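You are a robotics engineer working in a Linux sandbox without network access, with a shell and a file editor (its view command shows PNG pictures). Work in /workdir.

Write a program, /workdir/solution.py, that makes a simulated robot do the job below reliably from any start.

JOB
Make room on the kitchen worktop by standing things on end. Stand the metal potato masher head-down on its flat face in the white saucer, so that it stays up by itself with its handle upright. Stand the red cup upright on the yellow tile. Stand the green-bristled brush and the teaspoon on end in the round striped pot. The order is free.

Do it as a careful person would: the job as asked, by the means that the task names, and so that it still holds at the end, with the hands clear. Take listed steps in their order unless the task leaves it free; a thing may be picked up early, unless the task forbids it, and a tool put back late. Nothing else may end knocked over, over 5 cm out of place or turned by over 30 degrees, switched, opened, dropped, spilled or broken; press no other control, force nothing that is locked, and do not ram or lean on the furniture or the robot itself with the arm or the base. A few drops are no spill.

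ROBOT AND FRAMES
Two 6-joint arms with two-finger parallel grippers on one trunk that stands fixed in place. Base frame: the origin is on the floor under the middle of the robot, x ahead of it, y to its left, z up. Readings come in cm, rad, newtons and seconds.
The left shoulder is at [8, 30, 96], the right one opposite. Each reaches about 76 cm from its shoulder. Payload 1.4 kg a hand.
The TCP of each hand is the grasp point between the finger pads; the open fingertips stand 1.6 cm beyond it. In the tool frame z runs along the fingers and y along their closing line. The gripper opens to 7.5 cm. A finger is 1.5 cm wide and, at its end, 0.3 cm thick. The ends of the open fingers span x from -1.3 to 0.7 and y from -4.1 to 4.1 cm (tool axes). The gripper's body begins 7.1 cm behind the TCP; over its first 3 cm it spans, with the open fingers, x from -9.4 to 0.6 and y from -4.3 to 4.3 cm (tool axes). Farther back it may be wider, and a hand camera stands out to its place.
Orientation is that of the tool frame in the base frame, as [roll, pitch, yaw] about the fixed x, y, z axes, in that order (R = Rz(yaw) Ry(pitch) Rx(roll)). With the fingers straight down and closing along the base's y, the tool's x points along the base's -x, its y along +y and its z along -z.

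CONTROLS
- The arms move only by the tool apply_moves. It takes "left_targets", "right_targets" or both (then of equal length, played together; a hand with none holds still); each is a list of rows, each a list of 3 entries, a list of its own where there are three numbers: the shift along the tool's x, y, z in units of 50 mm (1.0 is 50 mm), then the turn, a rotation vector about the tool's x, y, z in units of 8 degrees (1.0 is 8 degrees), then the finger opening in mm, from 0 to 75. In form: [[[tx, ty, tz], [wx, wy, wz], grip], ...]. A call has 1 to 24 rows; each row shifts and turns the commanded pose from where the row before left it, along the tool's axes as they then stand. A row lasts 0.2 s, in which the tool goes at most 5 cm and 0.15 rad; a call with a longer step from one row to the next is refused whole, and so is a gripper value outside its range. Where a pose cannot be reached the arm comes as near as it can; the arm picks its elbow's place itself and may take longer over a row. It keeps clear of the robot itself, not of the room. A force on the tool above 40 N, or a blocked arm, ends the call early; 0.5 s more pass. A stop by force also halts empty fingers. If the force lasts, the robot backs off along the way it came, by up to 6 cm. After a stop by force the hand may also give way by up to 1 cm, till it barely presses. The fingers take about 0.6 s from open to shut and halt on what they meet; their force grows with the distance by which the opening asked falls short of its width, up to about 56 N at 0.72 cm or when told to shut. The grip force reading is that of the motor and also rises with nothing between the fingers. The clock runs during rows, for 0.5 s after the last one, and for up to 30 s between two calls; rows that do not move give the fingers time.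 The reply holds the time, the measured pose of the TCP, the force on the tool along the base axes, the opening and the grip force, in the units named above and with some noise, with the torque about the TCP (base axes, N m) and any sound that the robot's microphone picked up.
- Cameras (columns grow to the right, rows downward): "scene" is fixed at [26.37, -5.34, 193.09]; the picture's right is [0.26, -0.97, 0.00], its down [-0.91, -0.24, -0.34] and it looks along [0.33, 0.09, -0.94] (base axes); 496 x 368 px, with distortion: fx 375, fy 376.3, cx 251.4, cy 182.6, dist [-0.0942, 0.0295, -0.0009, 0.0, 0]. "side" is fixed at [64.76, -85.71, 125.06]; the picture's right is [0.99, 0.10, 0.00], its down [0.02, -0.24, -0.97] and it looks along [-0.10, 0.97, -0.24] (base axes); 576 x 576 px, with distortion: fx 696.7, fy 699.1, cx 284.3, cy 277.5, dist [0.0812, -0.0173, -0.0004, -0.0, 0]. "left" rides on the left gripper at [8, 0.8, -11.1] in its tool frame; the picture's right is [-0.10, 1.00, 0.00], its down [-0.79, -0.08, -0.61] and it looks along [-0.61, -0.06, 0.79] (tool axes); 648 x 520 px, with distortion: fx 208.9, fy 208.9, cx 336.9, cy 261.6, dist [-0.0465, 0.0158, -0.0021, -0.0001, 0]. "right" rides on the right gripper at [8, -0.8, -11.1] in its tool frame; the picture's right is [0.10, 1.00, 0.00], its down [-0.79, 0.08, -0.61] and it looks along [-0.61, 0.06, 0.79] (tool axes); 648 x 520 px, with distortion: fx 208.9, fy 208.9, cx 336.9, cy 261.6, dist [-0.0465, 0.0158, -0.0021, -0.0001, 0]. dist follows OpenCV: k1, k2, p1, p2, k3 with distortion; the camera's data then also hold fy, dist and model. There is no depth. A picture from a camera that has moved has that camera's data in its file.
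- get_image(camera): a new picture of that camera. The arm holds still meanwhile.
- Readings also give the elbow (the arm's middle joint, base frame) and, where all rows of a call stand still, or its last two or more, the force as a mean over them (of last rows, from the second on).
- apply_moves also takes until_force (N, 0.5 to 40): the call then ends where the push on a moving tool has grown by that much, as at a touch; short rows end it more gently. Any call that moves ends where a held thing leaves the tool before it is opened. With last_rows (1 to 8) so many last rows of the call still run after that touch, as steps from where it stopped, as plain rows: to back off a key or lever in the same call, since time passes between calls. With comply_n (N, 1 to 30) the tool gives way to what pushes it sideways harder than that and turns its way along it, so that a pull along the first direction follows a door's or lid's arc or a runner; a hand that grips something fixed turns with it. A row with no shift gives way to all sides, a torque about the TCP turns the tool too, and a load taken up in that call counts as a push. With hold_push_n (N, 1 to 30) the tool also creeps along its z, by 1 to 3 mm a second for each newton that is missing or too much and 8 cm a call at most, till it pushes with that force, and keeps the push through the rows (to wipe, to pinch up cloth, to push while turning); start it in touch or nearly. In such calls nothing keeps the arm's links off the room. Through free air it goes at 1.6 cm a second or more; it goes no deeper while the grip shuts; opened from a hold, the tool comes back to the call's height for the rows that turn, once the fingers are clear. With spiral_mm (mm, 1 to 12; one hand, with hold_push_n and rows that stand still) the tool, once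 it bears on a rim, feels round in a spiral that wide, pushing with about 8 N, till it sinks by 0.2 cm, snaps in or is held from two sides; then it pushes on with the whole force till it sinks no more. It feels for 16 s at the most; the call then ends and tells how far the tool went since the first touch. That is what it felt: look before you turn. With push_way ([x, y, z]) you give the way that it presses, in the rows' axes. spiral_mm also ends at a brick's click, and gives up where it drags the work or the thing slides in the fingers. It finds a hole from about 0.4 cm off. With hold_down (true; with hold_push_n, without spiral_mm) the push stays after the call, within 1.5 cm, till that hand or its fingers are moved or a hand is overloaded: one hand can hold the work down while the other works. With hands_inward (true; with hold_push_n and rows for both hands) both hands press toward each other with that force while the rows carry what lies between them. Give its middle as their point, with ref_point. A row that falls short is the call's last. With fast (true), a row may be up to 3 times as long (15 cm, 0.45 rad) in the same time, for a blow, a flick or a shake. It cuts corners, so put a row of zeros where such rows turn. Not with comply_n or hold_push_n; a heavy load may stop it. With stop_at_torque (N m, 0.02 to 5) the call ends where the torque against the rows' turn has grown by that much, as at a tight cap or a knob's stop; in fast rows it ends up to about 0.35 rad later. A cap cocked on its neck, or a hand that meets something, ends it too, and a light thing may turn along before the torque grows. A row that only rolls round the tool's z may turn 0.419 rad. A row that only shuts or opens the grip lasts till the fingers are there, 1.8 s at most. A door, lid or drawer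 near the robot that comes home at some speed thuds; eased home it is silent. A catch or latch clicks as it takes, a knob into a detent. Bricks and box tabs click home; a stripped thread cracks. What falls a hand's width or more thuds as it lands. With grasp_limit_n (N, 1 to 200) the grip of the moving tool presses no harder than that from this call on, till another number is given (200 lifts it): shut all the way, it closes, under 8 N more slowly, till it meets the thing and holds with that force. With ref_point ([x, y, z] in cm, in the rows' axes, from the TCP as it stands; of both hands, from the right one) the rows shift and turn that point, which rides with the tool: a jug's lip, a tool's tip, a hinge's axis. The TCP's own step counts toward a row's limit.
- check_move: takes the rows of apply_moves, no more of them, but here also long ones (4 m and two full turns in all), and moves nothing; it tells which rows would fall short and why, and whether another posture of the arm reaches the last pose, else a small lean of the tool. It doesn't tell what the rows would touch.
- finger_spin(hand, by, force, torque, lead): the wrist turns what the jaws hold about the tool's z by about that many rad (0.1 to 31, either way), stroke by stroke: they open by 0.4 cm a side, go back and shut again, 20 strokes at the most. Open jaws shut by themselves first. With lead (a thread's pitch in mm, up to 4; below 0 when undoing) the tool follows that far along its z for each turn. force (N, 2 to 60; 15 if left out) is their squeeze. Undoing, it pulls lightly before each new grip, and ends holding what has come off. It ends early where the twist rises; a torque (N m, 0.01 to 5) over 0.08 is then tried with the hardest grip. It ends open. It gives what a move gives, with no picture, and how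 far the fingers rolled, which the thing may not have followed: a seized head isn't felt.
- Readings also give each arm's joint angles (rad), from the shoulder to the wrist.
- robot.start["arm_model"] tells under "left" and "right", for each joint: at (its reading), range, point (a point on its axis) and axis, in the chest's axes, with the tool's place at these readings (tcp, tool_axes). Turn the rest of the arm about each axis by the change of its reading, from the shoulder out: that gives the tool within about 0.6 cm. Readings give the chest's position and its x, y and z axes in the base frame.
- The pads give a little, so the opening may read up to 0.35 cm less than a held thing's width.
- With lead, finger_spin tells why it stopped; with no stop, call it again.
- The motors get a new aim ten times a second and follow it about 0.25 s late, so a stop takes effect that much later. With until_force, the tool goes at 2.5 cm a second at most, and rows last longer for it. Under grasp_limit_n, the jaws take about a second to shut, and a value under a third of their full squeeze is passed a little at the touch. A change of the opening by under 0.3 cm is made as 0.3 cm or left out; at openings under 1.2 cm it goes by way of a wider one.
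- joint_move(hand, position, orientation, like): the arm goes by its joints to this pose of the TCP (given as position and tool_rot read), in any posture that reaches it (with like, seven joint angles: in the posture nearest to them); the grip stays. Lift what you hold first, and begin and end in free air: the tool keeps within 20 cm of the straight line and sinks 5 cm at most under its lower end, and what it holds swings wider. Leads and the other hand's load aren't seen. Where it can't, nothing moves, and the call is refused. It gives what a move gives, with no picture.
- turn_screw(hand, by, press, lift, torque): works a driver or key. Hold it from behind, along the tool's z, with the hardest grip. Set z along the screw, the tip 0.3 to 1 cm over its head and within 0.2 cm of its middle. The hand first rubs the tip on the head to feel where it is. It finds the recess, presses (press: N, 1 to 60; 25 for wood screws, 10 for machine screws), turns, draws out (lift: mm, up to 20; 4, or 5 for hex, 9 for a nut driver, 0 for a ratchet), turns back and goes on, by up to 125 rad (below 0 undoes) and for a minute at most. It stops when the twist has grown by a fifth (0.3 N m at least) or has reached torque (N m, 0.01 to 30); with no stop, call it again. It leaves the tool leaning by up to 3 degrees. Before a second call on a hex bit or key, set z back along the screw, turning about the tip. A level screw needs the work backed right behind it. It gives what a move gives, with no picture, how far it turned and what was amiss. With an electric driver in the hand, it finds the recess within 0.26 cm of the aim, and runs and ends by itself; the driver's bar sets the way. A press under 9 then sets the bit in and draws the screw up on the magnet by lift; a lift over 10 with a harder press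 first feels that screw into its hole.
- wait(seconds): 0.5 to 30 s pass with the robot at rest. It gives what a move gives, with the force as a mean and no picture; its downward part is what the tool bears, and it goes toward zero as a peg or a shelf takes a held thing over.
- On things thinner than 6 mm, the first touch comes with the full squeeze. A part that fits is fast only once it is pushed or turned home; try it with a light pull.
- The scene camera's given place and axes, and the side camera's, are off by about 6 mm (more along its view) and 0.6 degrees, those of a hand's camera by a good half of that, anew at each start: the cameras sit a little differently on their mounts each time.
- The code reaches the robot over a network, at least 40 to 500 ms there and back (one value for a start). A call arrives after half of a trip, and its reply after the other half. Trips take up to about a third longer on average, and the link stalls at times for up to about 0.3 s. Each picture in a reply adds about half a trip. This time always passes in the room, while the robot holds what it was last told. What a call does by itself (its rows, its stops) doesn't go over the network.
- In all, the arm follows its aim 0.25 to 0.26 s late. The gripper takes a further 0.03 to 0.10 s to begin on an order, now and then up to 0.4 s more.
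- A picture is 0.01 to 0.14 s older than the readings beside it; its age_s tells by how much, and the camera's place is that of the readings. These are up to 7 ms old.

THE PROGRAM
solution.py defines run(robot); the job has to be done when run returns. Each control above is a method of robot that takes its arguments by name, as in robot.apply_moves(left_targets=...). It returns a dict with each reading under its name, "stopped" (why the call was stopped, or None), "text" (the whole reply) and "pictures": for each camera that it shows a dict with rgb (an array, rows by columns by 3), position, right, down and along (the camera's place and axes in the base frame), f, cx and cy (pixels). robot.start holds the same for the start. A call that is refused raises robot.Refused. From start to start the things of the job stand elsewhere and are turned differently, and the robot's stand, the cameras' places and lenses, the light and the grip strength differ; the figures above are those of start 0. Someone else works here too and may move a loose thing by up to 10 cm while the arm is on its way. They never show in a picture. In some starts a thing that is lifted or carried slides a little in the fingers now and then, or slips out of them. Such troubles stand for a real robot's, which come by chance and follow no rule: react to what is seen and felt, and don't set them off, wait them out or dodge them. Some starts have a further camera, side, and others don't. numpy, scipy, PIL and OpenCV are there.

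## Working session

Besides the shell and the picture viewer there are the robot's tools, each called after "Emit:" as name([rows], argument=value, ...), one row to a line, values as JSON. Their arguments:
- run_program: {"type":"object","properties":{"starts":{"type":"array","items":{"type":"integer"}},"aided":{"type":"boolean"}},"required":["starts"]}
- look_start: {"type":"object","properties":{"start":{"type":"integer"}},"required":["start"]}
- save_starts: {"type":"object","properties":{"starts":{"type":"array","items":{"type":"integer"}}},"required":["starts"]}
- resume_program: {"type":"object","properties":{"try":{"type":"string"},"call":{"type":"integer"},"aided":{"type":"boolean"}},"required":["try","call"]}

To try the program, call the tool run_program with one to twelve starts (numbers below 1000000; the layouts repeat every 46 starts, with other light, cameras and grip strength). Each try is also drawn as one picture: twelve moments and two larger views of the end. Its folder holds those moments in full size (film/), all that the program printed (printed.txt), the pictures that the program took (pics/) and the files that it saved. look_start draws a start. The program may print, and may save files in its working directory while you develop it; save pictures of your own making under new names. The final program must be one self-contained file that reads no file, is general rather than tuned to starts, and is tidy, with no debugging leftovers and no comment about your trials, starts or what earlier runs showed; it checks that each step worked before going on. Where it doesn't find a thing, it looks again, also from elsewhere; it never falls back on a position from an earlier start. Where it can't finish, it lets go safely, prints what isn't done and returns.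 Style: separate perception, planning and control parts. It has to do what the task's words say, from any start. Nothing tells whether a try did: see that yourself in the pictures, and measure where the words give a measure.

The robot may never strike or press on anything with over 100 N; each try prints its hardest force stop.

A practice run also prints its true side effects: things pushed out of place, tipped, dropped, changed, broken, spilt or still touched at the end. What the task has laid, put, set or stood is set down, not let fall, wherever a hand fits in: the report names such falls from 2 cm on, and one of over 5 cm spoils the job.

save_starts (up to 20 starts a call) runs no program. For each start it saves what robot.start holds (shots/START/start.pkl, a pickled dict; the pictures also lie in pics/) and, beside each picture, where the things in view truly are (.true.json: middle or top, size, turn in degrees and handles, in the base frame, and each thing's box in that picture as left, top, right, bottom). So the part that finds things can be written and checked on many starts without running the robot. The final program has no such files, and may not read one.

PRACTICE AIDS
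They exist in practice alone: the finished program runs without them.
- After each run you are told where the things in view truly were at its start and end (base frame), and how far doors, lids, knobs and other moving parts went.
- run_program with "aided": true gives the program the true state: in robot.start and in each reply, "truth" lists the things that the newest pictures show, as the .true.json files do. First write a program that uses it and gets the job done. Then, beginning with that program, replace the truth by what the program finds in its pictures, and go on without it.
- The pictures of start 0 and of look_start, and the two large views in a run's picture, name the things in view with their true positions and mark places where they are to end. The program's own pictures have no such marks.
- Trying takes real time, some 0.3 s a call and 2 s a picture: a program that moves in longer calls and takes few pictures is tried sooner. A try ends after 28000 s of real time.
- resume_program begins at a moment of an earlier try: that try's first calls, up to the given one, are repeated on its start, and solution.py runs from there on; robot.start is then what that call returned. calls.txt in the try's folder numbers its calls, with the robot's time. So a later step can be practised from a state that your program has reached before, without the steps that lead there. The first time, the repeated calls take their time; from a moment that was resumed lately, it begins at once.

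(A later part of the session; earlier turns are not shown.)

```bash
cd /workdir; cat src/p0*.py src/p6*.py
```

```text
"""Stand a masher in a saucer, a cup on a tile, and a brush and a teaspoon in a pot.

Lengths are in cm and angles in rad. A pose is a 4 x 4 matrix in the base frame;
most functions take whole arrays of poses at once.
"""
import collections
import contextlib
import copy
import itertools
from dataclasses import dataclass, field, replace

import cv2
import numpy as np
from scipy import ndimage, sparse
from scipy.spatial.distance import cdist
from scipy.spatial.transform import Rotation

HANDS = ("left", "right")
WORKTOP = 91.0
X, Y, UP = np.eye(3)
DEG = np.pi / 180


class Setback(Exception):
    """A step did not work out; the job looks again and decides anew."""


# ======================================================================
# Perception: what is where
# ======================================================================

@dataclass(eq=False)
class Thing:
    """A shape with what is believed of it.

    play is the turn that a coarse search may be off by. pose is where it was last seen, with
    what support, and views are pictures taken since it last moved. While a hand holds it,
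    grasp is its pose in that hand's tool frame. misses are holds on it that came to nothing.
    """
    shape: Shape
    play: float = 0.0
    pose: np.ndarray = None
    support: float = 0.0
    lost: bool = True
    stowed: bool = False
    views: list = field(default_factory=list)
    hand: str = None
    grasp: np.ndarray = None
    misses: list = field(default_factory=list)

    @property
    def name(self):
        return self.shape.name

    def points(self, pose=None):
        return apply(self.pose if pose is None else pose, self.shape.hull)

    def foot(self, pose=None):
        """Its lowest point."""
        return min(self.points(pose), key=lambda point: point[2])

    def grounded(self, pose):
        """A pose raised or lowered so that the foot is at zero height."""
        return shift(-self.foot(pose)[2] * UP) @ pose

    def moved(self, pose):
        """How far it would stick out of where it is, at another pose."""
        return self.shape.distance(apply(inverse(self.pose), self.points(pose))).max()

    def lined_up(self, pose, wanted):
        """A pose moved so that its long axis and its foot are as wanted; the roll is left alone."""
        axes = [frame[:3, :3] @ self.shape.long_axis for frame in (pose, wanted)]
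        pose = screw(np.r_[0, 0, 0, unit(np.cross(*axes)) * angle_between(*axes)]) @ pose
        points, goals = self.points(pose), self.points(wanted)
        lowest = goals[:, 2].min()
        aside = (goals - points)[goals[:, 2] < lowest + 0.5, :2].mean(0)
        return shift(*aside, lowest - points[:, 2].min()) @ pose

    def lose(self):
        """Its pose is no longer to be trusted, though still the best guess."""
        self.lost, self.views = True, []

    def nearest_rest(self):
        return self.shape.rests[np.argmax(self.shape.rests[:, 2, :3] @ self.pose[2, :3])]


class World:
    """Keeps track of the things."""

    AREA = ((28, -48), (85, 48))
    # Where things can lie, from the hob's front knob: up to its edge, the sink and the tins.
    BARE = ((-14.5, -71), (33, -4.8))
    TILE_TOP, SAUCER_FLOOR, POT_FLOOR, POT_RIM = 1.2, 0.45, 0.6, 11.9
    GUESSES, NEARBY = 40000, 13
    FOUND, LOST, TWO_VIEWS = 0.18, 0.06, 1.6

    def __init__(self):
        self.hob = Thing(hob_shape(), 1 * DEG)
        self.pot = Thing(pot_shape())
        self.saucer = Thing(saucer_shape())
        self.tile = Thing(tile_shape(), 8 * DEG)
        self.masher = Thing(masher_shape(), 20 * DEG)
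        self.cup = Thing(cup_shape(), 25 * DEG)
        self.brush = Thing(brush_shape(), 8 * DEG)
        self.spoon = Thing(spoon_shape(), 4 * DEG)
        self.loose = [self.pot, self.saucer, self.tile, self.masher, self.cup, self.brush, self.spoon]
        self.random = np.random.default_rng(0)

    def standing(self):
        return [thing for thing in self.loose if thing.pose is not None and not thing.hand]

    def bare(self):
        """Two corners of the free part of the worktop."""
        return np.array(self.BARE) + self.hob.pose[:2, 3]

    def screens(self, *seen):
        """Balls that stand for the bulky things, other than those that are to be seen."""
        return [(apply(thing.pose, height * UP), radius)
                for thing, height, radius in ((self.pot, 5.9, 6.5), (self.cup, 3, 3.9))
                if not (thing.lost or thing in seen)]

    def _fit(self, thing, views):
        return Fit([Sight(view, thing.shape, screens=self.screens(thing)) for view in views])

    def _settle(self, thing, fit):
        """The believed pose, moved a little along the worktop to fit."""
        pivot = shift(origin(thing.pose))
        return fit.refine(pivot, inverse(pivot) @ thing.pose, np.r_[0.2, 0.2, 0, 0, 0, thing.play / 4])

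    def _height(self, thing, places):
        """Height of what a thing would rest on at some places."""
        height = np.full(len(places), WORKTOP)
        for base, radius, top in ((self.tile, 5, self.TILE_TOP), (self.saucer, 3, self.SAUCER_FLOOR)):
            if base.pose is not None and thing in (self.cup, self.masher):
                height += top * (np.linalg.norm(places - base.pose[:2, 3], axis=1) < radius)
        return height

    def _others(self, thing):
        return [other for other in self.standing() if not (other.lost or other is thing)]

    def _elbow_room(self, thing, poses):
        """How far most of a thing would be from the others, and from the worktop's edge."""
        points = apply(poses, thing.shape.hull)
        gaps = [other.shape.distance(apply(inverse(other.pose), points)) for other in self._others(thing)]
        return np.median(gaps + [points[..., 0] - self.bare()[0, 0]], -1).min(0)

    def _guesses(self, thing, views, radius):
        """Pivots and resting poses for a thing, within a radius of where it was."""
        low, high = self.AREA if self.hob.lost else self.bare()
        rests = thing.shape.rests if thing.pose is not None else thing.shape.rests[:1]
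        if thing is self.spoon:
            mosaic = Mosaic(views, low + (1.2, 0), high, [other.points() for other in self._others(thing)])
            pivots, scores = mosaic.matches(thing.shape, 30)
            scores *= np.clip(self._elbow_room(thing, pivots) / 3, 0, 1) ** 0.5
            if thing.pose is not None:
                scores *= apart(pivots, thing.pose) < radius
            note("mosaic", pivots[np.argsort(-scores)[:3]], np.sort(scores)[::-1][:3])
            pivots = pivots[scores > max(0.3, 0.85 * scores.max())]
        else:
            places = self.random.uniform(low, high, (self.GUESSES * len(rests), 2))
            if thing.pose is not None:
                places = places[np.linalg.norm(places - thing.pose[:2, 3], axis=1) < radius]
            places = places[:self.GUESSES]
            headings = (thing.play > 2 * DEG) * self.random.uniform(-np.pi, np.pi, len(places))
            pivots = shift(*places.T, self._height(thing, places)) @ turn("z", headings)
        return pivots, rests[np.arange(len(pivots)) % len(rests)]

    def _search(self, thing, views, radius):
        """The likeliest pose of a thing, how much of it is seen and its support; None if too weak."""
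        pivots, tails = self._guesses(thing, views, radius)
        if not len(pivots):
            return None
        fit = self._fit(thing, sorted(views, key=lambda view: view.camera in HANDS))
        pose = fit.search(pivots, tails, np.r_[0.7, 0.7, 0, 0, 0, thing.play])
        seen, support = fit.focused(pose, 5).quality(pose)
        note("search", thing.name, pose, seen, support)
        if thing in (self.spoon, self.brush) and self._elbow_room(thing, pose) < 0.8:
            return None
        return (pose, seen, support) if seen > 0.7 and support * np.sqrt(seen) > self.FOUND else None

    def _find(self, thing, fresh):
        """Search for a lost thing, the farther afield the longer it has been missed.

        One view of it gives a place to keep clear of. It takes two to trust that.
        """
        thing.views = merged(fresh, thing.views)
        found = self._search(thing, thing.views, self.NEARBY + 3 * len(thing.views))
        if found:
            thing.pose, seen, thing.support = found
            if seen > self.TWO_VIEWS:
                thing.lost = thing.stowed = False

    def _follow(self, thing, fresh, closely):
        """Check that a thing is still where it was; if closely, refine that with all its views."""
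        fit = self._fit(thing, fresh).focused(thing.pose, 3)
        seen, support = fit.quality(thing.pose)
        if seen < 0.4 or support > self.LOST and not closely:
            return
        pose = self._settle(thing, fit)
        support = fit.quality(pose)[1]
        note("follow", thing.name, pose, seen, support)
        suspect = closely and (support < 0.7 * thing.support or thing is self.spoon)
        rival = suspect and support > self.LOST and self._search(thing, fresh, self.NEARBY)
        if support < self.LOST or rival and rival[2] > 1.4 * support and thing.moved(rival[0]) > 1:
            thing.lose()
        elif closely:
            thing.views = merged(fresh, thing.views)
            thing.pose = self._settle(thing, self._fit(thing, thing.views).focused(thing.pose, 5))
            note("follow", thing.name, thing.pose, 0, 0)

    def update(self, fresh, wanted):
        """Follow the wanted things closely, and make sure of the others.

        Little shows of what stands in the pot; it is searched for on the worktop around.
        """
        if self.hob.lost:
            self._find(self.hob, fresh)
        for thing in self.loose:
            if thing.hand:
                continue
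            if thing.lost and (thing in wanted or thing in (self.pot, self.masher)):
                self._find(thing, fresh)
            elif thing.lost:
                thing.views = merged(fresh, thing.views)
            elif not thing.stowed:
                self._follow(thing, fresh, thing in wanted)
            elif thing in wanted:
                stray = self._search(thing, fresh, 2 * self.NEARBY)
                if stray and stray[1] > self.TWO_VIEWS:
                    thing.lose()

    def above_rim(self, points):
        """Whether points are not hidden in the pot."""
        aside = np.linalg.norm(points[:, :2] - self.pot.pose[:2, 3], axis=1)
        return (aside > 6) | (points[:, 2] > WORKTOP + self.POT_RIM + 0.5)

    def set_down(self, thing):
        """Note that a thing has left the hand, and where that will bring it to rest."""
        points = thing.points()
        at_rim = points[np.abs(points[:, 2] - WORKTOP - self.POT_RIM).argmin()]
        in_mouth = np.linalg.norm(at_rim[:2] - self.pot.pose[:2, 3]) < 3.3
        upright = abs(thing.pose[2, 0]) > 0.8
        thing.hand, thing.stowed = None, in_mouth and upright and thing in (self.spoon, self.brush)
        if not thing.stowed:
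            rest = thing.nearest_rest()
            level = levelled(thing.pose @ inverse(rest))
            level[2, 3] = self._height(thing, level[None, :2, 3])[0]
            thing.pose = level @ rest
        for touched in self.standing():
            if apart(touched.pose, thing.pose) < 6:
                touched.views = []

    def _fit_aloft(self, thing, views, frame, backdrop):
        """A fit for a thing that is clear of the worktop, with poses given in a frame."""
        return Fit([Sight(view, thing.shape, frame, self.screens(thing), False,
                          backdrop if view.camera == backdrop.camera else None) for view in views])

    def stance(self, thing, views, backdrop):
        """The pose of a thing that was let go of in the saucer, where it may lean."""
        foot = levelled(thing.pose)
        foot[2, 3] = WORKTOP + self.SAUCER_FLOOR
        spread = np.r_[0.5, 0.5, 0.15, np.array([5, 4, 3]) * DEG]
        guesses = screw(self.random.normal(size=(4000, 6)) * spread)
        return foot @ self._fit_aloft(thing, views, foot, backdrop).best_near(guesses, spread / 3)

    def in_place(self, thing):
        """Whether a thing has been seen to stand where the job wants it."""
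        if thing.lost or thing.hand:
            return False
        if thing in (self.spoon, self.brush):
            return thing.stowed
        base, reach = (self.saucer, 1.5) if thing is self.masher else (self.tile, 2.8)
        if base.lost or thing.pose[2, 2] < 0.99:
            return False
        return np.abs(apply(inverse(base.pose), origin(thing.pose))[:2]).max() < reach

    def _seats(self, thing, width):
        """The grasp as believed, or as it may be if the spoon's flat handle has rolled over."""
        if thing is not self.spoon or (width < 0.35) == (abs(thing.grasp[1, 2]) > 0.7):
            return thing.grasp[None]
        axis = thing.shape.edges[:, 0]
        pivot = shift(axis[np.linalg.norm(apply(thing.grasp, axis) - UP, axis=1).argmin()])
        return thing.grasp @ pivot @ turn("x", np.array([90, -90]) * DEG) @ inverse(pivot)

    def follow_grasp(self, thing, views, backdrop, tool, width):
        """Measure how a held thing sits in the hand.

        It may have slid or turned between the pads, and the brush may be caught askew.
        """
        fit = self._fit_aloft(thing, views, tool, backdrop)
        spread = np.r_[0.25, 0.15, 0.25, np.array([1, 2, 1]) * DEG]
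        slid, askew = (2.5, 0.1, 1.5, DEG, 15 * DEG, DEG), (0.5, 0.2, 0.5, 10 * DEG, 5 * DEG, 10 * DEG)
        seats, best = self._seats(thing, width), None
        for scatter in [1.5 * spread, slid] + [askew] * (thing is self.brush):
            guesses = (screw(self.random.normal(size=(3000, 1, 6)) * scatter) @ seats).reshape(-1, 4, 4)
            loose = thing.shape.distance(apply(inverse(guesses), 0.5 * UP))
            rival = fit.best_near(guesses[loose < loose.min() + 1.2], spread)
            if best is None or fit.score(rival, 1.2) > 1.15 * max(fit.score(best, 1.2), 0) + 3:
                best = rival
        seen, support = fit.quality(best)
        note("grasp", thing.name, tool @ best, seen, support, unscrew(best @ inverse(thing.grasp)),
             tool @ thing.grasp, tool @ seats[0], tool @ best, fit.score(seats[0], 1.2), fit.score(best, 1.2))
        if seen > 0.3 and support > self.LOST:
            thing.grasp = best


class Eyes:
    """Takes pictures, calibrates with them and tells the world."""

    def __init__(self, robot, motion):
        self.robot, self.motion = robot, motion
        self.world = World()
        self.lenses = {hand: View(hand, robot.start["pictures"][hand]) for hand in HANDS}
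        self.calibration = Calibration({hand: inverse(motion.aim[hand]) @ self.lenses[hand].given
                                        for hand in HANDS})
        for hand in HANDS:
            self._hide_hand(self.lenses[hand])
        self.woods = {camera: [np.float32([5.15, 0.15, 0.2])] for camera in HANDS + ("scene",)}
        self.postures = {hand: Arm(hand).outlooks() for hand in HANDS}
        self.recent = []

    def balls(self, hand):
        links = self.calibration.arms[hand].links(self.motion.joints[hand])
        return Body.centres(links, self.motion.width[hand])

    def tool(self, hand):
        return self.calibration.arms[hand].tool(self.motion.joints[hand])

    def _hide_hand(self, view):
        camera = inverse(self.calibration.mount(view.camera))
        blocks = Body.blocks(self.motion.width[view.camera])
        view.hidden |= view.shadow(apply(camera, block) for block in blocks)

    def picture(self, camera):
        """A new view; a hand's is taken again if its arm had not come to rest."""
        for _ in range(3):
            reply = self.robot.get_image(camera=camera)
            view = View(camera, reply["pictures"][camera])
            self.calibration.place(view)
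            if camera not in HANDS or self.motion.rests_at(camera, view.joints):
                break
        for hand in HANDS:
            part = Body.LINKS if hand == camera else slice(None)
            view.hide_balls(self.balls(hand)[part], Body.RADII[part] + 0.3)
        if camera in HANDS:
            self._hide_hand(view)
        view.balance(np.median(self.woods[camera], 0))
        self.woods[camera].append(view.wood)
        self.calibration.add(view)
        self.recent.append(view)
        note("picture", camera, view, reply.get("truth"))
        return view

    def _measure_fingertips(self, hand):
        """Tell the calibration where a hand's camera sees the open fingers."""
        view = copy.copy(self.lenses[hand])
        shots = [other.rgb for other in self.calibration.views if other.camera == hand]
        view.rgb = np.mean(shots, 0).astype(np.uint8)
        view.pose, view.hidden = self.calibration.mounts[hand], np.zeros_like(view.hidden)
        fit = Fit([Sight(view, fingers_shape())])
        tip = 1.6 * UP
        pose = fit.refine(np.eye(4), np.eye(4), np.r_[np.full(3, 0.3), np.zeros(3)],
                          (5, 4, 3, 2, 1.5, 1.2, 1.2), 300)
        note("fingers", hand, pose, *fit.quality(pose))
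        if fit.quality(pose)[1] > 2 * World.LOST:
            self.calibration.fingertips[hand] = tip, apply(inverse(view.pose) @ pose, tip)

    def calibrate(self):
        """The first calibration and search, from varied pictures taken with open hands."""
        for hand in HANDS:
            self._measure_fingertips(hand)
        self.calibration.adjust([0.05, 0.03, 0.02, 0.01, 0.006, 0.004, 0.003, 0.003])
        self.world.update(list(self.recent), self.world.loose)

    def look(self, cameras, *wanted):
        """Take pictures and bring the world up to date."""
        while self.recent:
            self.recent.pop().cache = None
        known = len(self.calibration.views)
        fresh = [self.picture(camera) for camera in cameras]
        if len(self.calibration.views) > known:
            self.calibration.adjust([0.006, 0.003])
            for view in fresh:
                self.calibration.place(view)
        for thing in self.world.loose:
            if thing.hand:
                thing.pose = self.tool(thing.hand) @ thing.grasp
        self.world.update(fresh, wanted)
        self.recent += [view for thing in self.world.loose for view in thing.views]
        return fresh
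```

```bash
cd /workdir; cat src/p7*.py; cat dev/logger.py
```

```text
# ======================================================================
# Planning: free space, routes and viewpoints
# ======================================================================

class Space:
    """Where one arm can go, as things stand."""

    FAR = 1e3
    # Boxes around the fixed kitchen, from the hob's front knob: the worktop, the hob, its
    # knobs and grates, what stands along the wall, the boiler, the tap and the side counter.
    KITCHEN = np.array([((-14.7, -FAR, -FAR), (FAR, FAR, 0)), ((-7.3, -5.3, -FAR), (FAR, FAR, 0.8)),
                        ((-1.8, -1.8, -FAR), (FAR, 1.8, 3.6)), ((-5, 7, -FAR), (FAR, FAR, 6)),
                        ((30, -FAR, -FAR), (FAR, FAR, FAR)), ((8, -FAR, 43), (FAR, FAR, FAR)),
                        ((16, -FAR, -FAR), (FAR, -86, FAR)), ((-FAR, -FAR, -FAR), (FAR, -101, FAR))])
    TRUNK = np.array([((-FAR, -FAR, -FAR), (12, FAR, 99))])
    UNSEEN = np.array([((28, -FAR, -FAR), (FAR, FAR, 104)), ((48, -FAR, -FAR), (FAR, FAR, FAR)),
                       ((-FAR, -FAR, -FAR), (FAR, -62, FAR))])
    PADDING = np.where(np.arange(len(Body.RADII)) < len(Body.RADII) + Body.FINGERS.start, 0.8, 0)
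    BRUSH_IN_POT = np.array([((-8, -8, 9), (8, 8, 22))])
    MARGIN, STEP, HIGH_UP = 3.0, 1.5, 30.0
    # The gap and the shelter that a route is to keep, from the best down to what will do.
    MARGINS = ((MARGIN, 8), (MARGIN, 5), (MARGIN, -FAR), (MARGIN / 2.5, -FAR))

    def __init__(self, eyes, hand, other_balls=None):
        world = eyes.world
        self.eyes, self.hand, self.arm = eyes, hand, eyes.calibration.arms[hand]
        self.things = [thing for thing in world.standing() if not thing.stowed]
        self.load = next((thing for thing in world.loose if thing.hand == hand), None)
        self.other = eyes.balls(opposite(hand)) if other_balls is None else other_balls
        self.other_radii = np.resize(Body.RADII, len(self.other))
        boxes = [self.TRUNK]
        if world.hob.pose is not None:
            boxes.append(self.KITCHEN + origin(world.hob.pose))
        if any(thing.pose is None for thing in (world.hob, world.masher, world.pot)):
            boxes.append(self.UNSEEN)
        if world.brush.stowed:
            boxes.append(self.BRUSH_IN_POT + origin(world.pot.pose))
        self.boxes = np.concatenate(boxes)
        self.random = np.random.default_rng(0)

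    def room(self, points, ignore=()):
        """Distance from points to the nearest obstacle, the other arm included."""
        flat = points.reshape(-1, 3).astype(np.float32)
        axes = np.ascontiguousarray(flat.T)
        gaps = np.full(len(flat), self.FAR, np.float32)
        for low, high in self.boxes[..., None].astype(np.float32):
            gaps = np.minimum(gaps, np.maximum(low - axes, axes - high).max(0))

        def near(cloud, reach):
            low, high = np.float32([cloud.min(0) - reach, cloud.max(0) + reach])[..., None]
            return np.flatnonzero(((axes > low) & (axes < high)).all(0))

        for thing in self.things:
            if thing not in ignore:
                some = near(thing.points(), 9)
                local = apply(inverse(thing.pose).astype(np.float32), flat[some])
                gaps[some] = np.minimum(gaps[some], thing.shape.distance(local))
        close = near(self.other, 14)
        for some in (close[run] for run in batches(len(close), 4000)):
            to_balls = cdist(flat[some], self.other) - self.other_radii
            gaps[some] = np.minimum(gaps[some], to_balls.min(1) - 2)
        return gaps.reshape(points.shape[:-1])

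    def clearance(self, q, opening, ignore=()):
        """Least gap around the arm."""
        gaps = self.room(Body.centres(self.arm.links(q), opening), ignore) - Body.RADII - self.PADDING
        return np.where(self.arm.leeway(q) > -0.02, gaps.min(-1), -self.FAR)

    def _margins(self, q, opening):
        """For each posture, the least gap around arm and load, and the load's shelter.

        That is its distance from where a slip would lose it: over the edge, or high up.
        """
        gaps, shelter = self.clearance(q, opening), np.full(len(q), self.FAR)
        if self.load:
            points = apply(self.arm.tool(q) @ self.load.grasp, self.load.shape.hull)
            gaps = np.minimum(gaps, self.room(points).min(1))
            shelter = np.minimum(points[..., 0].mean(1) - self.eyes.world.bare()[0, 0],
                                 WORKTOP + self.HIGH_UP - points[..., 2].min(1))
        return np.c_[gaps, shelter]

    def _free(self, start, goal, opening, least):
        """Whether a straight path in joint space keeps margins, which may narrow toward its ends."""
        path = subdivide(start, goal, lambda q: Body.centres(self.arm.links(q), opening), self.STEP)
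        margins = self._margins(path, opening)
        growth = np.outer(np.arange(len(path)), (0.05, 0)) - (0.3, 1.0)
        wanted = np.minimum(margins[0] + growth, margins[-1] + growth[::-1])
        return np.all(margins >= np.minimum(wanted, least))

    def _escapes(self, q):
        """Postures with the tool raised, or drawn back toward the shoulder."""
        tool = self.arm.tool(q)
        inward = unit((self.arm.base - origin(tool)) * (1, 1, 0))
        back, up = grid((0, 6, 13), (0, 4, 9, 16))
        tools = shift(back[1:, None] * inward + up[1:, None] * UP) @ tool
        return self.arm.within_limits(self.arm.joints(tools), self.arm.ELBOW_IN_TRANSIT)

    def _stops(self, start, goal, opening):
        """Free postures scattered around the straight path, the nearest first."""
        shares, scales = self.random.uniform((0, 0.05), (1, 0.8), (1500, 2)).T[..., None]
        stops = start + shares * (goal - start) + scales * self.random.normal(size=(1500, 6))
        stops = stops[(self.arm.leeway(stops) > 0.05) & (stops[:, 2] > self.arm.ELBOW_IN_TRANSIT)]
        stops = stops[self._margins(stops, opening)[:, 0] > self.MARGIN]
        weights = np.array([2, 2, 1.5, 1, 1, 0.5])
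        stops = stops[np.argsort(cdist(stops * weights, np.array([start, goal]) * weights).sum(1))]
        escapes = np.stack([self._escapes(start), self._escapes(goal)], 1).reshape(-1, 6)
        escapes = escapes[self._margins(escapes, opening)[:, 0] > self.MARGIN / 2]
        return np.concatenate([stops[:6], escapes, stops[6:40], stops[40::6]])

    def route(self, start, goal, opening):
        """Corners of a short free path in joint space, or None.

        Stops that can be reached from either end are collected until two of them can be joined.
        """
        if self._free(start, goal, opening, self.MARGINS[0]):
            return [goal]
        stops = self._stops(start, goal, opening)
        shelter = self._margins(np.array([start, goal, *stops]), opening)[:, 1]
        for least in self.MARGINS:
            trees = [[start]], [[goal]]
            for stop in stops[shelter[2:] >= min(*shelter[:2], least[1])]:
                links = [next((branch for branch in tree[:6]
                               if self._free(branch[-1], stop, opening, least)), None)
                         for tree in trees]
                if links[0] and links[1]:
                    return links[0][1:] + [stop] + links[1][::-1]
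                for tree, link in zip(trees, links):
                    if link:
                        tree.insert(1, link + [stop])
        return None

    def viewpoints(self, points, direction, screens, unlike=()):
        """Postures whose camera sees the points, best first.

        Good ones are close, lie in the direction from the points and differ from those in unlike.
        """
        q, tools = self.eyes.postures[self.hand]
        cameras = tools @ self.eyes.calibration.mount(self.hand)
        lens = self.eyes.lenses[self.hand]
        clear = cv2.erode(np.float32(~lens.hidden), np.ones((25, 25)), borderValue=0)
        shown = sample(clear, lens.pixels(apply(inverse(cameras), points))) > 0.5
        q, cameras, shown = (a[shown.mean(1) > 0.6] for a in (q, cameras, shown))
        eye = origin(cameras)[:, None]
        for some in batches(len(q), 500):
            rays = unit(points - eye[some])
            own = Body.centres(self.arm.links(q[some]), 7.5)[:, Body.LINKS]
            shown[some] &= ~overlaps(rays, own - eye[some], Body.RADII[Body.LINKS] + 0.5)
            shown[some] &= ~overlaps(rays, self.other - eye[some], self.other_radii + 0.3)
        for centre, radius in screens:
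            shown &= in_sight(points - eye, (centre - eye), radius)
        toward = eye[:, 0] - points.mean(0)
        cost = np.maximum(np.linalg.norm(toward, axis=1), 20) * (2 - unit(toward) @ unit(direction))
        cost += 250 * (1 - shown.mean(1)) + 2 * np.abs(q - self.eyes.motion.joints[self.hand]).max(1)
        for earlier in unlike:
            cost += 40 * np.exp(-np.sum((q - earlier) ** 2, 1) / 1.5)
        q = q[np.argsort(cost)[:1500]]
        return q[self.clearance(q, 7.5) > self.MARGIN]


# ======================================================================
# Planning: grasps and placements
# ======================================================================

APPROACH, LIFT, RETREAT = 7.0, 3.0, 6.0


@dataclass
class Hold:
    """Ways to grip a thing, with the width that the fingers must pass and a cost.

    tools are the tool's poses in the thing's frame before the fingers shut, seated after.
    Holds of one kind end up seated alike.
    """
    tools: np.ndarray
    seated: np.ndarray
    width: np.ndarray
    cost: np.ndarray
    kind: np.ndarray

    def __getitem__(self, index):
        return Hold(*(values[index] for values in vars(self).values()))

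    def cheapest(self):
        """The cheapest possible hold of each kind."""
        order = ranked(self.cost)
        return self[order[np.sort(np.unique(self.kind[order], return_index=True)[1])]]


def ranked(cost):
    """The numbers of the finite costs, lowest first."""
    return np.argsort(cost)[:np.isfinite(cost).sum()]


def strain(arm, q, least=0.02):
    """A cost that grows toward the joints' ends, and is infinite below the least leeway."""
    leeway = arm.leeway(q)
    return np.where(leeway > least, 1.5 * np.clip(1 - leeway / 0.3, 0, 1) ** 2, np.inf)


def crowding(gap, least, at_a_pinch=0.0):
    """A cost that grows as a gap narrows. Below the least it is high, a little further infinite."""
    cost = 2 * np.maximum(1 - (gap - least) / 1.2, 0) ** 2 + 6 * (gap < least)
    return np.where(gap >= least - at_a_pinch, cost, np.inf)


def withdrawn(tools, rise=0.0):
    """Where the open hand goes to get clear: back along its fingers, or partly upward."""
    return shift(rise * UP) @ tools @ shift(0, 0, rise - RETREAT)


def spread_for(width):
    """The opening with which the fingers pass over a width."""
    return np.minimum(width + 2.0, 7.5)


def pinches(thing, places, closings, slants, depth=0.0):
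    """Holds at places (x, y, z, width, cost), from all round each closing direction.

    closings turn the closing line from the thing's y about its z. slants (a level swing and a dip
    in degrees, and a cost) set that line askew, which the fingers straighten out as they shut.
    The place comes to lie depth beyond the TCP, or as much more as the worktop demands.
    """
    places, slants = np.array(places, float), np.array(slants) * (DEG, DEG, 1)
    p, closing, angle, s = grid(range(len(places)), np.array(closings) * DEG,
                                np.arange(0, 360, 5) * DEG, range(len(slants)))
    swing, dip, slant_cost = slants[s].T
    width = np.ceil(4 * (places[p, 3] + 1.5 * np.abs(np.sin(swing))) / np.cos(swing)) / 4
    aimed = turn("z", closing) @ turn("y", angle)
    up = thing.pose[2, :3]
    turns = swing[:, None] * up, dip[:, None] * np.cross(aimed[:, :3, 1], up)
    tools = (screw(np.c_[places[p, :3], turns[0]]) @ screw(np.c_[0 * turns[1], turns[1]])) @ aimed
    height, down, aslant = (thing.pose @ tools)[:, 2, [3, 2, 1]].T * np.c_[[1, -1, 1]]
    tip_z, tip_radius = Body.FINGER[0, 1:]
    missing = WORKTOP + tip_radius + np.abs(aslant) * (width + 1) / 2 - height
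    depths = np.maximum(depth, tip_z + missing / np.maximum(down, 0.1))
    back = shift(0, 0, -depths)
    hold = Hold(tools @ back, shift(places[p, :3]) @ aimed @ back, width,
                places[p, 4] + slant_cost, np.arange(len(p)) // len(slants))
    return hold[(depths < 1.5) & (down > -0.1)]


def holds(world, thing):
    """All ways to grip a thing as it lies or stands now."""
    if thing is world.cup:
        return pinches(thing, [(0, 0, 3.8, 6.2, 0), (0, 0, 4.5, 6.2, 0.2), (0, 0, 5.1, 6.4, 0.8)],
                       range(0, 360, 15), [(0, 0, 0)], 0.2)
    slants = [(swing, dip, (swing / 18) ** 2 + (dip / 4.5) ** 2)
              for swing in range(-40, 41, 10) for dip in (-8, -4, 0, 4, 8)]
    if thing is world.masher:
        places = [(0, 0, z, 1.6, abs(z - 16) / 10) for z in np.arange(11, 23, 1.5)]
        if thing.pose[2, 2] > 0.7:
            return pinches(thing, places, (0, 180), [(a, 0, (a / 25) ** 2) for a in range(-30, 31, 6)])
        return pinches(thing, places, (90, 270) if abs(thing.pose[2, 1]) > 0.7 else (0, 180), slants)
    if thing is world.brush:
        places = [(x, 0, 0.55, 1.9, 0) for x in (-7, -5, -4, -3, -1, 1)]
        places += [(2.2, 0, 0.55, 2.3, 0), (3.6, 0, 0.55, 3.4, 0.3), (5.2, 0, 0.55, 3.4, 0.5)]
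        hold = pinches(thing, places, (0, 180), slants)
        # Slanted fingers would jam on the shoulder between handle and head.
        return hold[(hold.width < 3.3) | (np.abs(hold.tools[:, 0, 1]) < 0.2)]
    places = [(-5.5, 0, 0.18, 0.7, 0.8), (-4.7, 0, 0.27, 0.7, 0.3), (-4, 0, 0.35, 0.7, 0),
              (-3.2, 0, 0.5, 0.7, 0), (-2.4, 0, 0.63, 0.7, 0), (0, 0, 1.0, 0.45, 0.5)]
    return pinches(thing, places, (0, 180), slants)


def pick_costs(space, thing, poses, hold):
    """What it costs an arm to approach, grip and lift a thing at poses, one for each hold."""
    tools = poses @ hold.tools
    stops = [tools @ shift(0, 0, -back) for back in (0, 2.5, APPROACH)] + [shift(LIFT * UP) @ tools]
    q = space.arm.joints(np.stack(stops, 1))
    cost = strain(space.arm, q).max(1)
    for width in np.unique(hold.width[np.isfinite(cost)]):
        some = np.flatnonzero((hold.width == width) & np.isfinite(cost))
        opening = spread_for(width)
        into_thing = hold.tools[some] @ inverse(tools[some])
        balls = apply(into_thing[:, None], Body.centres(space.arm.links(q[some, :2]), opening))
        to_thing = thing.shape.distance(balls) - Body.RADII - space.PADDING
        # Judged a little higher too, since the fingertips may touch the worktop.
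        raised = space.arm.joints(shift(0.9 * UP) @ tools[some])
        cost[some] += crowding(space.clearance(raised, opening, ignore=[thing]), 0.3, 0.3)
        cost[some] += crowding(space.clearance(q[some, 0], opening, ignore=[thing]), -0.6) / 10
        cost[some] += crowding(space.clearance(q[some, 2], 7.5, ignore=[thing]), 1.0, 0.6) / 2
        cost[some] += crowding(to_thing.min((1, 2)), 0.1) / 2
        swung = apply(tools[some] @ inverse(hold.seated[some]), thing.shape.hull[:12])
        swung[..., 2] = np.maximum(swung[..., 2], WORKTOP + 2)
        cost[some] += crowding(space.room(swung, ignore=[thing]).min(1), -0.5)
    return cost


@dataclass
class Berth:
    """Where a thing is to stand on a base. It comes in from above, and is checked at some stops.

    At the end it is pressed down a little, and the hand may rise as it leaves. stances are its
    upright poses, with costs. Each of the variants is an offset and a lean along the hand's
    heading, a height to let go at, and a cost.
    """
    base: Thing
    floor: float
    stops: tuple
    press: float
    stances: list
    variants: np.ndarray
    rise: float = 0.0

    @property
    def centre(self):
        return origin(self.base.pose) + self.floor * UP

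    def placements(self, thing, hold):
        """Tool poses that set a thing down here: the holds' numbers, the poses and the costs."""
        numbers, tools, costs = [], [], []
        heading, variant = grid(np.arange(-100, 101, 8) * DEG, range(len(self.variants)))
        aside, lean, height, cost = self.variants[variant].T
        for stance, stance_cost in self.stances:
            points = apply(stance, thing.shape.hull)
            foot = points[points[:, 2] < points[:, 2].min() + 0.5]
            low, high = foot.min(0), foot.max(0)
            held = shift(-np.r_[(low + high)[:2] / 2, low[2]]) @ stance @ hold.seated
            forward = held[:, :3, 2] * (1, 1, 0) - 0.01 * held[:, :3, 0]
            facing_ahead = turn("z", -np.arctan2(forward[:, 1], forward[:, 0]))
            raised = height + np.abs(np.sin(lean)) * (high - low)[:2].min() / 2
            spots = shift(self.centre) @ turn("z", heading) @ shift(aside, 0, raised) @ turn("y", lean)
            fitting = np.flatnonzero(held[:, 2, 2] < 0.2)
            tools.append((spots @ (facing_ahead @ held)[fitting, None]).reshape(-1, 4, 4))
            numbers.append(np.repeat(fitting, len(spots)))
            costs.append(np.tile(cost + stance_cost, len(fitting)))
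        return np.concatenate(numbers), np.concatenate(tools), np.concatenate(costs)


def berth(world, thing):
    """Where the job wants a thing."""
    upright = [(np.eye(4), 0)]
    if thing is world.masher:
        return Berth(world.saucer, world.SAUCER_FLOOR, (6.0, 2.0), 0.4, upright, np.zeros((1, 4)))
    if thing is world.cup:
        aside, lean = grid((0, -0.8, -1.5, -2.1), np.arange(-12, 7, 3) * DEG)
        return Berth(world.tile, world.TILE_TOP, (LIFT,), 1.3, upright,
                     np.c_[aside, lean, 0 * lean, aside ** 2 + 15 * np.abs(lean)], 4.0)
    # The spoon is to lean away from the hand, which leaves the near side to the brush.
    ends, best_aside, best_lean = ((0, 1), 0.7, 6 * DEG) if thing is world.spoon else ((1.5, 0), -0.7, 0)
    stances = [(turn("y", side * 90 * DEG), cost) for side, cost in zip((1, -1), ends)]
    aside, lean, height = grid((-0.7, 0, 0.7), np.array([-6, 0, 6]) * DEG, (0.2, 0.8, 1.4))
    cost = np.abs(aside - best_aside) + 5 * np.abs(lean - best_lean) + 1.5 * height
    return Berth(world.pot, world.POT_FLOOR, (world.POT_RIM + 1.5, world.POT_RIM - 4), 0, stances,
                 np.c_[aside, lean, height, cost])


@dataclass
class Layby:
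    """Poses on the bare worktop, with costs, in which a thing may be laid down for a new grip."""
    poses: np.ndarray
    costs: np.ndarray
    base, centre, stops, press, rise = None, WORKTOP * UP, (LIFT,), 0.4, 0.0

    def placements(self, thing, hold):
        numbers, spots = grid(np.arange(len(hold.cost)), np.arange(len(self.poses)))
        return numbers, self.poses[spots] @ hold.seated[numbers], self.costs[spots]


def best_placements(space, thing, place, hold, near=None):
    """The holds with which an arm can set a thing down, cheapest first, and their tool poses.

    An arm that holds it already, in the posture near, makes do with narrower margins.
    """
    leeway, gap = (0.02, 0.3) if near is None else (-0.02, 0)
    found = []
    for some in batches(len(hold.cost), 30):
        numbers, tools, cost = place.placements(thing, hold[some])
        q = space.arm.joints(tools)
        cost = cost + hold.cost[some[numbers]] + 0.3 * np.abs(q[:, 4:]).sum(1)
        cost += strain(space.arm, q, leeway)
        if near is not None:
            cost += 2 * np.abs(q - near).max(1)
        fit = np.isfinite(cost)
        found.append((some[numbers[fit]], tools[fit], cost[fit]))
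    numbers, tools, cost = map(np.concatenate, zip(*found))
    opening = spread_for(hold.width.min(initial=7.5))

    def along(some, rises):
        """The cost of the way in and out for some placements."""
        path = shift(rises[:, None] * UP) @ tools[some, None]
        q = space.arm.joints(np.concatenate([path, withdrawn(tools[some, None], place.rise)], 1))
        points = apply(path @ inverse(hold.seated[numbers[some], None]), thing.shape.hull[:20])
        points[..., 2] = np.maximum(points[..., 2], place.centre[2] + 1.5)
        gaps = space.clearance(q, opening, ignore=[thing]).min(1)
        return (strain(space.arm, q, leeway).max(1) + crowding(gaps, gap, 0.6)
                + crowding(space.room(points, ignore=[thing]).min((1, 2)), gap - 0.1))

    total = np.full(len(cost), np.inf)
    hopeful = ranked(cost)
    lift = 0.9 * (place.base is None)
    for some in (hopeful[run] for run in batches(len(hopeful), 500)):
        if len(some) and cost[some[0]] < total.min() + 1.5:
            total[some] = cost[some] + along(some, np.array([lift]))
    some = ranked(total)[:700]
    total = cost[some] + along(some, np.linspace(lift, place.stops[0], int(place.stops[0] // 3) + 1))
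    order = ranked(total)
    order = order[np.sort(np.unique(numbers[some[order]], return_index=True)[1])]
    return replace(hold[numbers[some[order]]], cost=total[order]), tools[some[order]]


@dataclass
class Plan:
    """One hand takes a thing with a hold and sets it down at a place."""
    hand: str
    hold: Hold
    place: object


class Planner:
    """Chooses hand and hold for a thing. It may go by way of a layby, for a better grip."""

    DETOUR = 2.5

    def __init__(self, eyes, rests):
        self.eyes, self.world, self.rests = eyes, eyes.world, rests
        self.random = np.random.default_rng(0)

    def _spaces(self):
        """Each arm's free space while the other one rests."""
        arms = self.eyes.calibration.arms
        return [Space(self.eyes, hand, Body.centres(arms[other].links(self.rests[other]), 7.5))
                for hand, other in zip(HANDS, HANDS[::-1])]

    def _free_poses(self, thing, rest, count, room=2.5):
        """Poses on the bare worktop with room around a thing; tight ones cost more."""
        low, high = self.world.bare()
        places = self.random.uniform(low, high, (count, 2))
        poses = shift(*places.T, WORKTOP) @ turn("z", self.random.uniform(-np.pi, np.pi, count)) @ rest
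        points = apply(poses, thing.shape.hull)
        inside = np.minimum(points[..., :2] - low, high - points[..., :2]).min(1)
        gaps = [other.shape.distance(apply(inverse(other.pose), points)).min(1)
                for other in self.world.standing() if other is not thing]
        costs = crowding(np.min(gaps, 0), room - 1.3) + np.clip(1 - (inside[:, 0] - room) / 4, 0, 1)
        free = (inside.min(1) > room) & np.isfinite(costs)
        return poses[free], costs[free]

    def _layby(self, thing, hold, spaces):
        """The poses from which a thing can best be taken to its berth."""
        poses, risks = self._free_poses(thing, thing.nearest_rest(), 8000)
        costs = np.full(len(poses), np.inf)
        for space in spaces:
            good = best_placements(space, thing, berth(self.world, thing), hold.cheapest())[0][:25]
            for n, cost in enumerate(good.cost):
                picks = pick_costs(space, thing, poses, good[np.full(len(poses), n)])
                costs = np.minimum(costs, picks + cost + risks)
        best = ranked(costs)[:1000]
        return Layby(poses[best], costs[best] + self.DETOUR)

    def anywhere(self, thing):
        """A layby for a held thing that can't go where it should.

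        Failing its rests, a flat thing may be laid on its edge. As a last resort a thing is let
        go of as it hangs in the fingers, where it has room to topple.
        """
        ways = [(rest, 4 * n, 2.5) for n, rest in enumerate(thing.shape.rests)]
        if thing in (self.world.spoon, self.world.brush):
            ways += [(thing.grounded(turn("x", roll * DEG)), 6, 4) for roll in (-90, -45, 45, 90)]
        ways += [(thing.grounded(tool @ thing.grasp), 20, 7)
                 for tool in tool_pose(np.zeros(3), 0, np.arange(0, 91, 15) * DEG)]
        found = [self._free_poses(thing, rest, 2000, room) for rest, _, room in ways]
        return Layby(np.concatenate([poses for poses, _ in found]),
                     np.concatenate([cost + 2 * risks for (_, cost, _), (_, risks) in zip(ways, found)]))

    def plans(self, thing, may_detour):
        """Plans for a thing, cheapest first."""
        hold, spaces = holds(self.world, thing), self._spaces()
        for miss in thing.misses:
            hold.cost = hold.cost + 2 * np.exp(-offset(hold.tools, miss) / 3)
        picks = [replace(hold, cost=hold.cost + pick_costs(space, thing, thing.pose, hold)).cheapest()
                 for space in spaces]

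        def toward(place):
            found = [best_placements(space, thing, place, pick)[0] for space, pick in zip(spaces, picks)]
            return [Plan(hand, good[n], place) for hand, good in zip(HANDS, found)
                    for n in range(len(good.cost))]

        plans = toward(berth(self.world, thing))
        if not plans or may_detour and min(plan.hold.cost for plan in plans) > 2 * self.DETOUR:
            plans += toward(self._layby(thing, hold, spaces))
        return sorted(plans, key=lambda plan: plan.hold.cost)


# ---- dev only
import pickle as _pk, time as _tm, traceback as _tb, resource as _rs, os as _os
_F=[open('log0.pkl','wb')]; _T0=_tm.time(); _CAP=750
class _Cap(BaseException): pass
def note(kind,*a):
    if kind=='picture':
        c,v,t=a; a=(c,dict(given=v.given,pose=v.pose,joints=v.joints,focal=v.focal,centre=v.centre,dist=v.dist,wood=v.wood,hidden=np.packbits(v.hidden),jpg=cv2.imencode('.png',v.rgb,[cv2.IMWRITE_PNG_COMPRESSION,1])[1]),t)
    if kind=='move': a=a[:3]+({**{k:x for k,x in a[3].items() if k!='pictures'},'wall':_tm.time()-_T0},)
    if kind=='plan': a=a[:2]+(vars(a[2]),)+a[3:]
    if _F[-1].tell()>35e6: _F.append(open(f'log{len(_F)}.pkl','wb'))
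    _pk.dump((kind,_tm.process_time(),a),_F[-1]); _F[-1].flush()
    if kind=='move' and (a[3]['time']>_CAP or _os.path.exists('/workdir/STOP')): raise _Cap
def run(robot):
    cv2.setNumThreads(1)
    j=Job(robot); C=j.eyes.calibration; adj=C.adjust
    def adjust(t):
        adj(t); note('cal',C.errors,[v.pose for v in C.views],len(C.matches),C.mounts)
    C.adjust=adjust
    try: j.run()
    except _Cap: print('CAP')
    finally: print('cpu',round(_tm.process_time()),'MB',_rs.getrusage(0).ru_maxrss//1024,'wall',round(_tm.time()-_T0))
```

```bash
cd /workdir/dev; cat mt.py; cat lv.py; cat short.sh; ls ../runs | tail -20; sed -n 1,254p ../src/p2_shapes.py | grep -n "def masher_shape" -A28; grep -n "def saucer_shape" -A16 ../src/p2_shapes.py
```

```text
from lg import *
out=[]
for run in sys.argv[1:]:
    T={};V=[];last=None;s='';held=None;grasp=None;back=None;pics=[]
    for kind,cpu,a in events(run):
        if kind=='move': V=[]; last={h:readpose(a[3],h) for h in HANDS}; t=a[3]['time']
        if kind=='cal': arms={h:Arm(h,a[0][Calibration.SPAN[h]][:12]) for h in HANDS}
        if kind=='gripped': held=a[1]; name=a[0]; back=None; pics=[]
        if kind=='picture':
            V.append((a[0],a[1])); pics.append((a[0],a[1]))
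            for e in a[2] or []:
                if 'centre' in e: T[e['name']]=e
        if kind=='grasp' and a[0]=='masher':
            tool=arms[held].tool(Arm(held).joints(last[held])); grasp=inverse(tool)@a[1]
            if back is None: back=([None]+[p for p in pics if p[0]==opposite(held)])[-2]
        if kind=='lean' and T:
            m,sa=T[NAMES['masher']],T[NAMES['saucer']]; tool=arms[held].tool(Arm(held).joints(last[held]))
            s+=f" [t{t:.0f} est {f1(a[0][:2]/DEG,0)} true tilt {m.get('tilt',0):.1f} mid-saucer {f1(np.subtract(m['centre'],sa['centre'])[:2])} believed foot {f1(origin(tool@grasp)-[*sa['centre'][:2],91.45])}]"
            out.append(dict(run=run,V=V,back=back,pose=tool@grasp,T=dict(T),hand=held))
    if T: m,sa=T[NAMES['masher']],T[NAMES['saucer']]; print(run,s,'END',m.get('tilt',0),f1(np.subtract(m['centre'],sa['centre'])[:2]))
print(m); pickle.dump(out,open('mt.pkl','wb'))
from lg import *
cols=[]
for run in sys.argv[1:]:
    V=[]
    for kind,cpu,a in events(run):
        if kind=='move': V=[]
        if kind=='picture': V.append(mkview(a[0],a[1]))
        if kind=='lean':
            ims=[]
            for v in V:
                im=v.rgb.copy(); uv=v.project(apply(a[1],SH['masher'].edges[:,0]))
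                if v is V[0]:
                    ax=v.project(apply(a[1],np.array([[0,0,z] for z in np.arange(14,27.1,1)])))
                    im=cv2.resize(im,None,fx=1.5,fy=1.5); 
                    for p in ax: cv2.circle(im,tuple(np.rint(p*1.5+.25).astype(int).tolist()),2,(0,255,255),-1)
                    ims.append(np.ascontiguousarray(im[230:780,360:640][::-1,::-1]))
                else: ims.append(draw(v,SH['masher'],a[1],280,1.1))
            cv2.putText(ims[0],f1(a[0][:2]/DEG),(4,16),0,.6,(255,0,0),2); cols.append(np.vstack(ims))
cv2.imwrite('../view/a.png',np.hstack(cols)[...,::-1])
#!/bin/bash
python3 lg.py "$@" | sed -E 's/ d [-0-9. ]+\| was/ was/; s/teaspoon/sp/g; s/ \| slid [-0-9. ]+(y-?[0-9]+)?//; s/ \| kept [-0-9. ]+(y-?[0-9]+)?//; s/stopped in row/row/; s/ +$//' | cut -c1-150
011_start68
011_start90
012_start114
012_start115
012_start136
012_start92
012_start93
012_start99
013_start184
013_start185
013_start191
013_start195
013_start206
013_start228
014_start232
014_start251
014_start258
014_start259
014_start263
014_start271
110:def masher_shape():
111-    handle = (0, 0, 7.5, 0.8, 0.22), (0, 0, 24.5, 0.8, 0.22)
112-    wires = [(x, 0, z, 0.22, 0.22) for x, z in ((-2.85, 0.7), (0, 7.4), (2.85, 0.7))]
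113-    eye = [(1.13 * np.sin(a), 0, 25.7 - 1.13 * np.cos(a), 0.17, 0.17)
114-           for a in np.linspace(0, 2 * np.pi, 9)]
115-    plate = (-3.3, 0, 0.15, 1.75, 0.15), (3.3, 0, 0.15, 1.75, 0.15)
116-    return Shape(
117-        "masher",
118-        [rod(line(*handle, step=1.4), Y), rod(line(*wires, step=1.4), Y), rod(line(*eye), Y),
119-         crease(box(3.3, 1.75, 0.15, 1.0))],
120-        [spots("steel", line(*handle, step=2.5)), spots("dark", box(2.3, 0.9, 0.3, 2.2))],
121-        [strip(*handle, thin=Y), strip(*wires, thin=Y), strip(*eye, thin=Y), strip(*plate, thin=UP)],
122-        [np.eye(4), shift(0, 12, 1.75) @ turn("x", 93.4 * DEG),
123-         shift(12, 0, 3.3) @ turn("y", -94.5 * DEG)])
124-
125-
126-def cup_shape():
127-    body = (0, 0, 0.5, 2.78, 2.78), (0, 0, 5.9, 3.25, 3.25)
128-    handle = [(x, 0, z, 0.5, 0.5) for x, z in ((3.3, 5.0), (5.2, 5.0), (6.2, 4.4), (6.5, 3.3),
129-                                               (6.1, 2.1), (5.0, 1.45), (3.0, 1.3))]
130-    return Shape(
131-        "cup",
132-        [rod(line(*body), Y), rod(line(*handle), Y, X + UP), crease(ring(2.97, 5.92, 20)),
133-         crease(ring(3.22, 5.95, 16), 150), crease(ring(2.68, 0.2, 16), -15)],
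134-        [spots("red", ring(3.1, 4.6, 8), ring(2.85, 1.8, 8), slope=-5),
135-         spots("red", line(*handle[:4], step=0.9), normal=X + UP),
136-         spots("pale", ring(1.8, 5.9, 5), slope=90)],
137-        [lathe((0, 0), (2.65, 0), (3.2, 6)), strip(*handle, thin=Y)],
138-        [np.eye(4)] + [shift(0, 0, 2.6) @ turn("y", 84.3 * DEG) @ turn("z", side * 65 * DEG)
184:def saucer_shape():
185-    return Shape(
186-        "saucer",
187-        [crease(ring(6.5, 1.2, 40)), crease(ring(3.8, 0.5, 8))],
188-        [spots("white", ring(5.5, 1.2, 10), ring(2.2, 0.5, 4)), spots("wood", ring(8.5, 0, 8))],
189-        [lathe((0, 0.4), (3.75, 0.4), (4.9, 1.2), (6.5, 1.6))])
190-
191-
192-def tile_shape():
193-    return Shape(
194-        "tile",
195-        [crease(box(5.2, 5.2, 1.2, 1.0))],
196-        [spots("yellow", box(4.3, 4.3, 1.2, 2.2)), spots("wood", ring(9.5, 0, 6))],
197-        [strip((-5.25, 0, 0.6, 5.25, 0.55), (5.25, 0, 0.6, 5.25, 0.55), thin=UP)])
198-
199-
200-def hob_shape():
```

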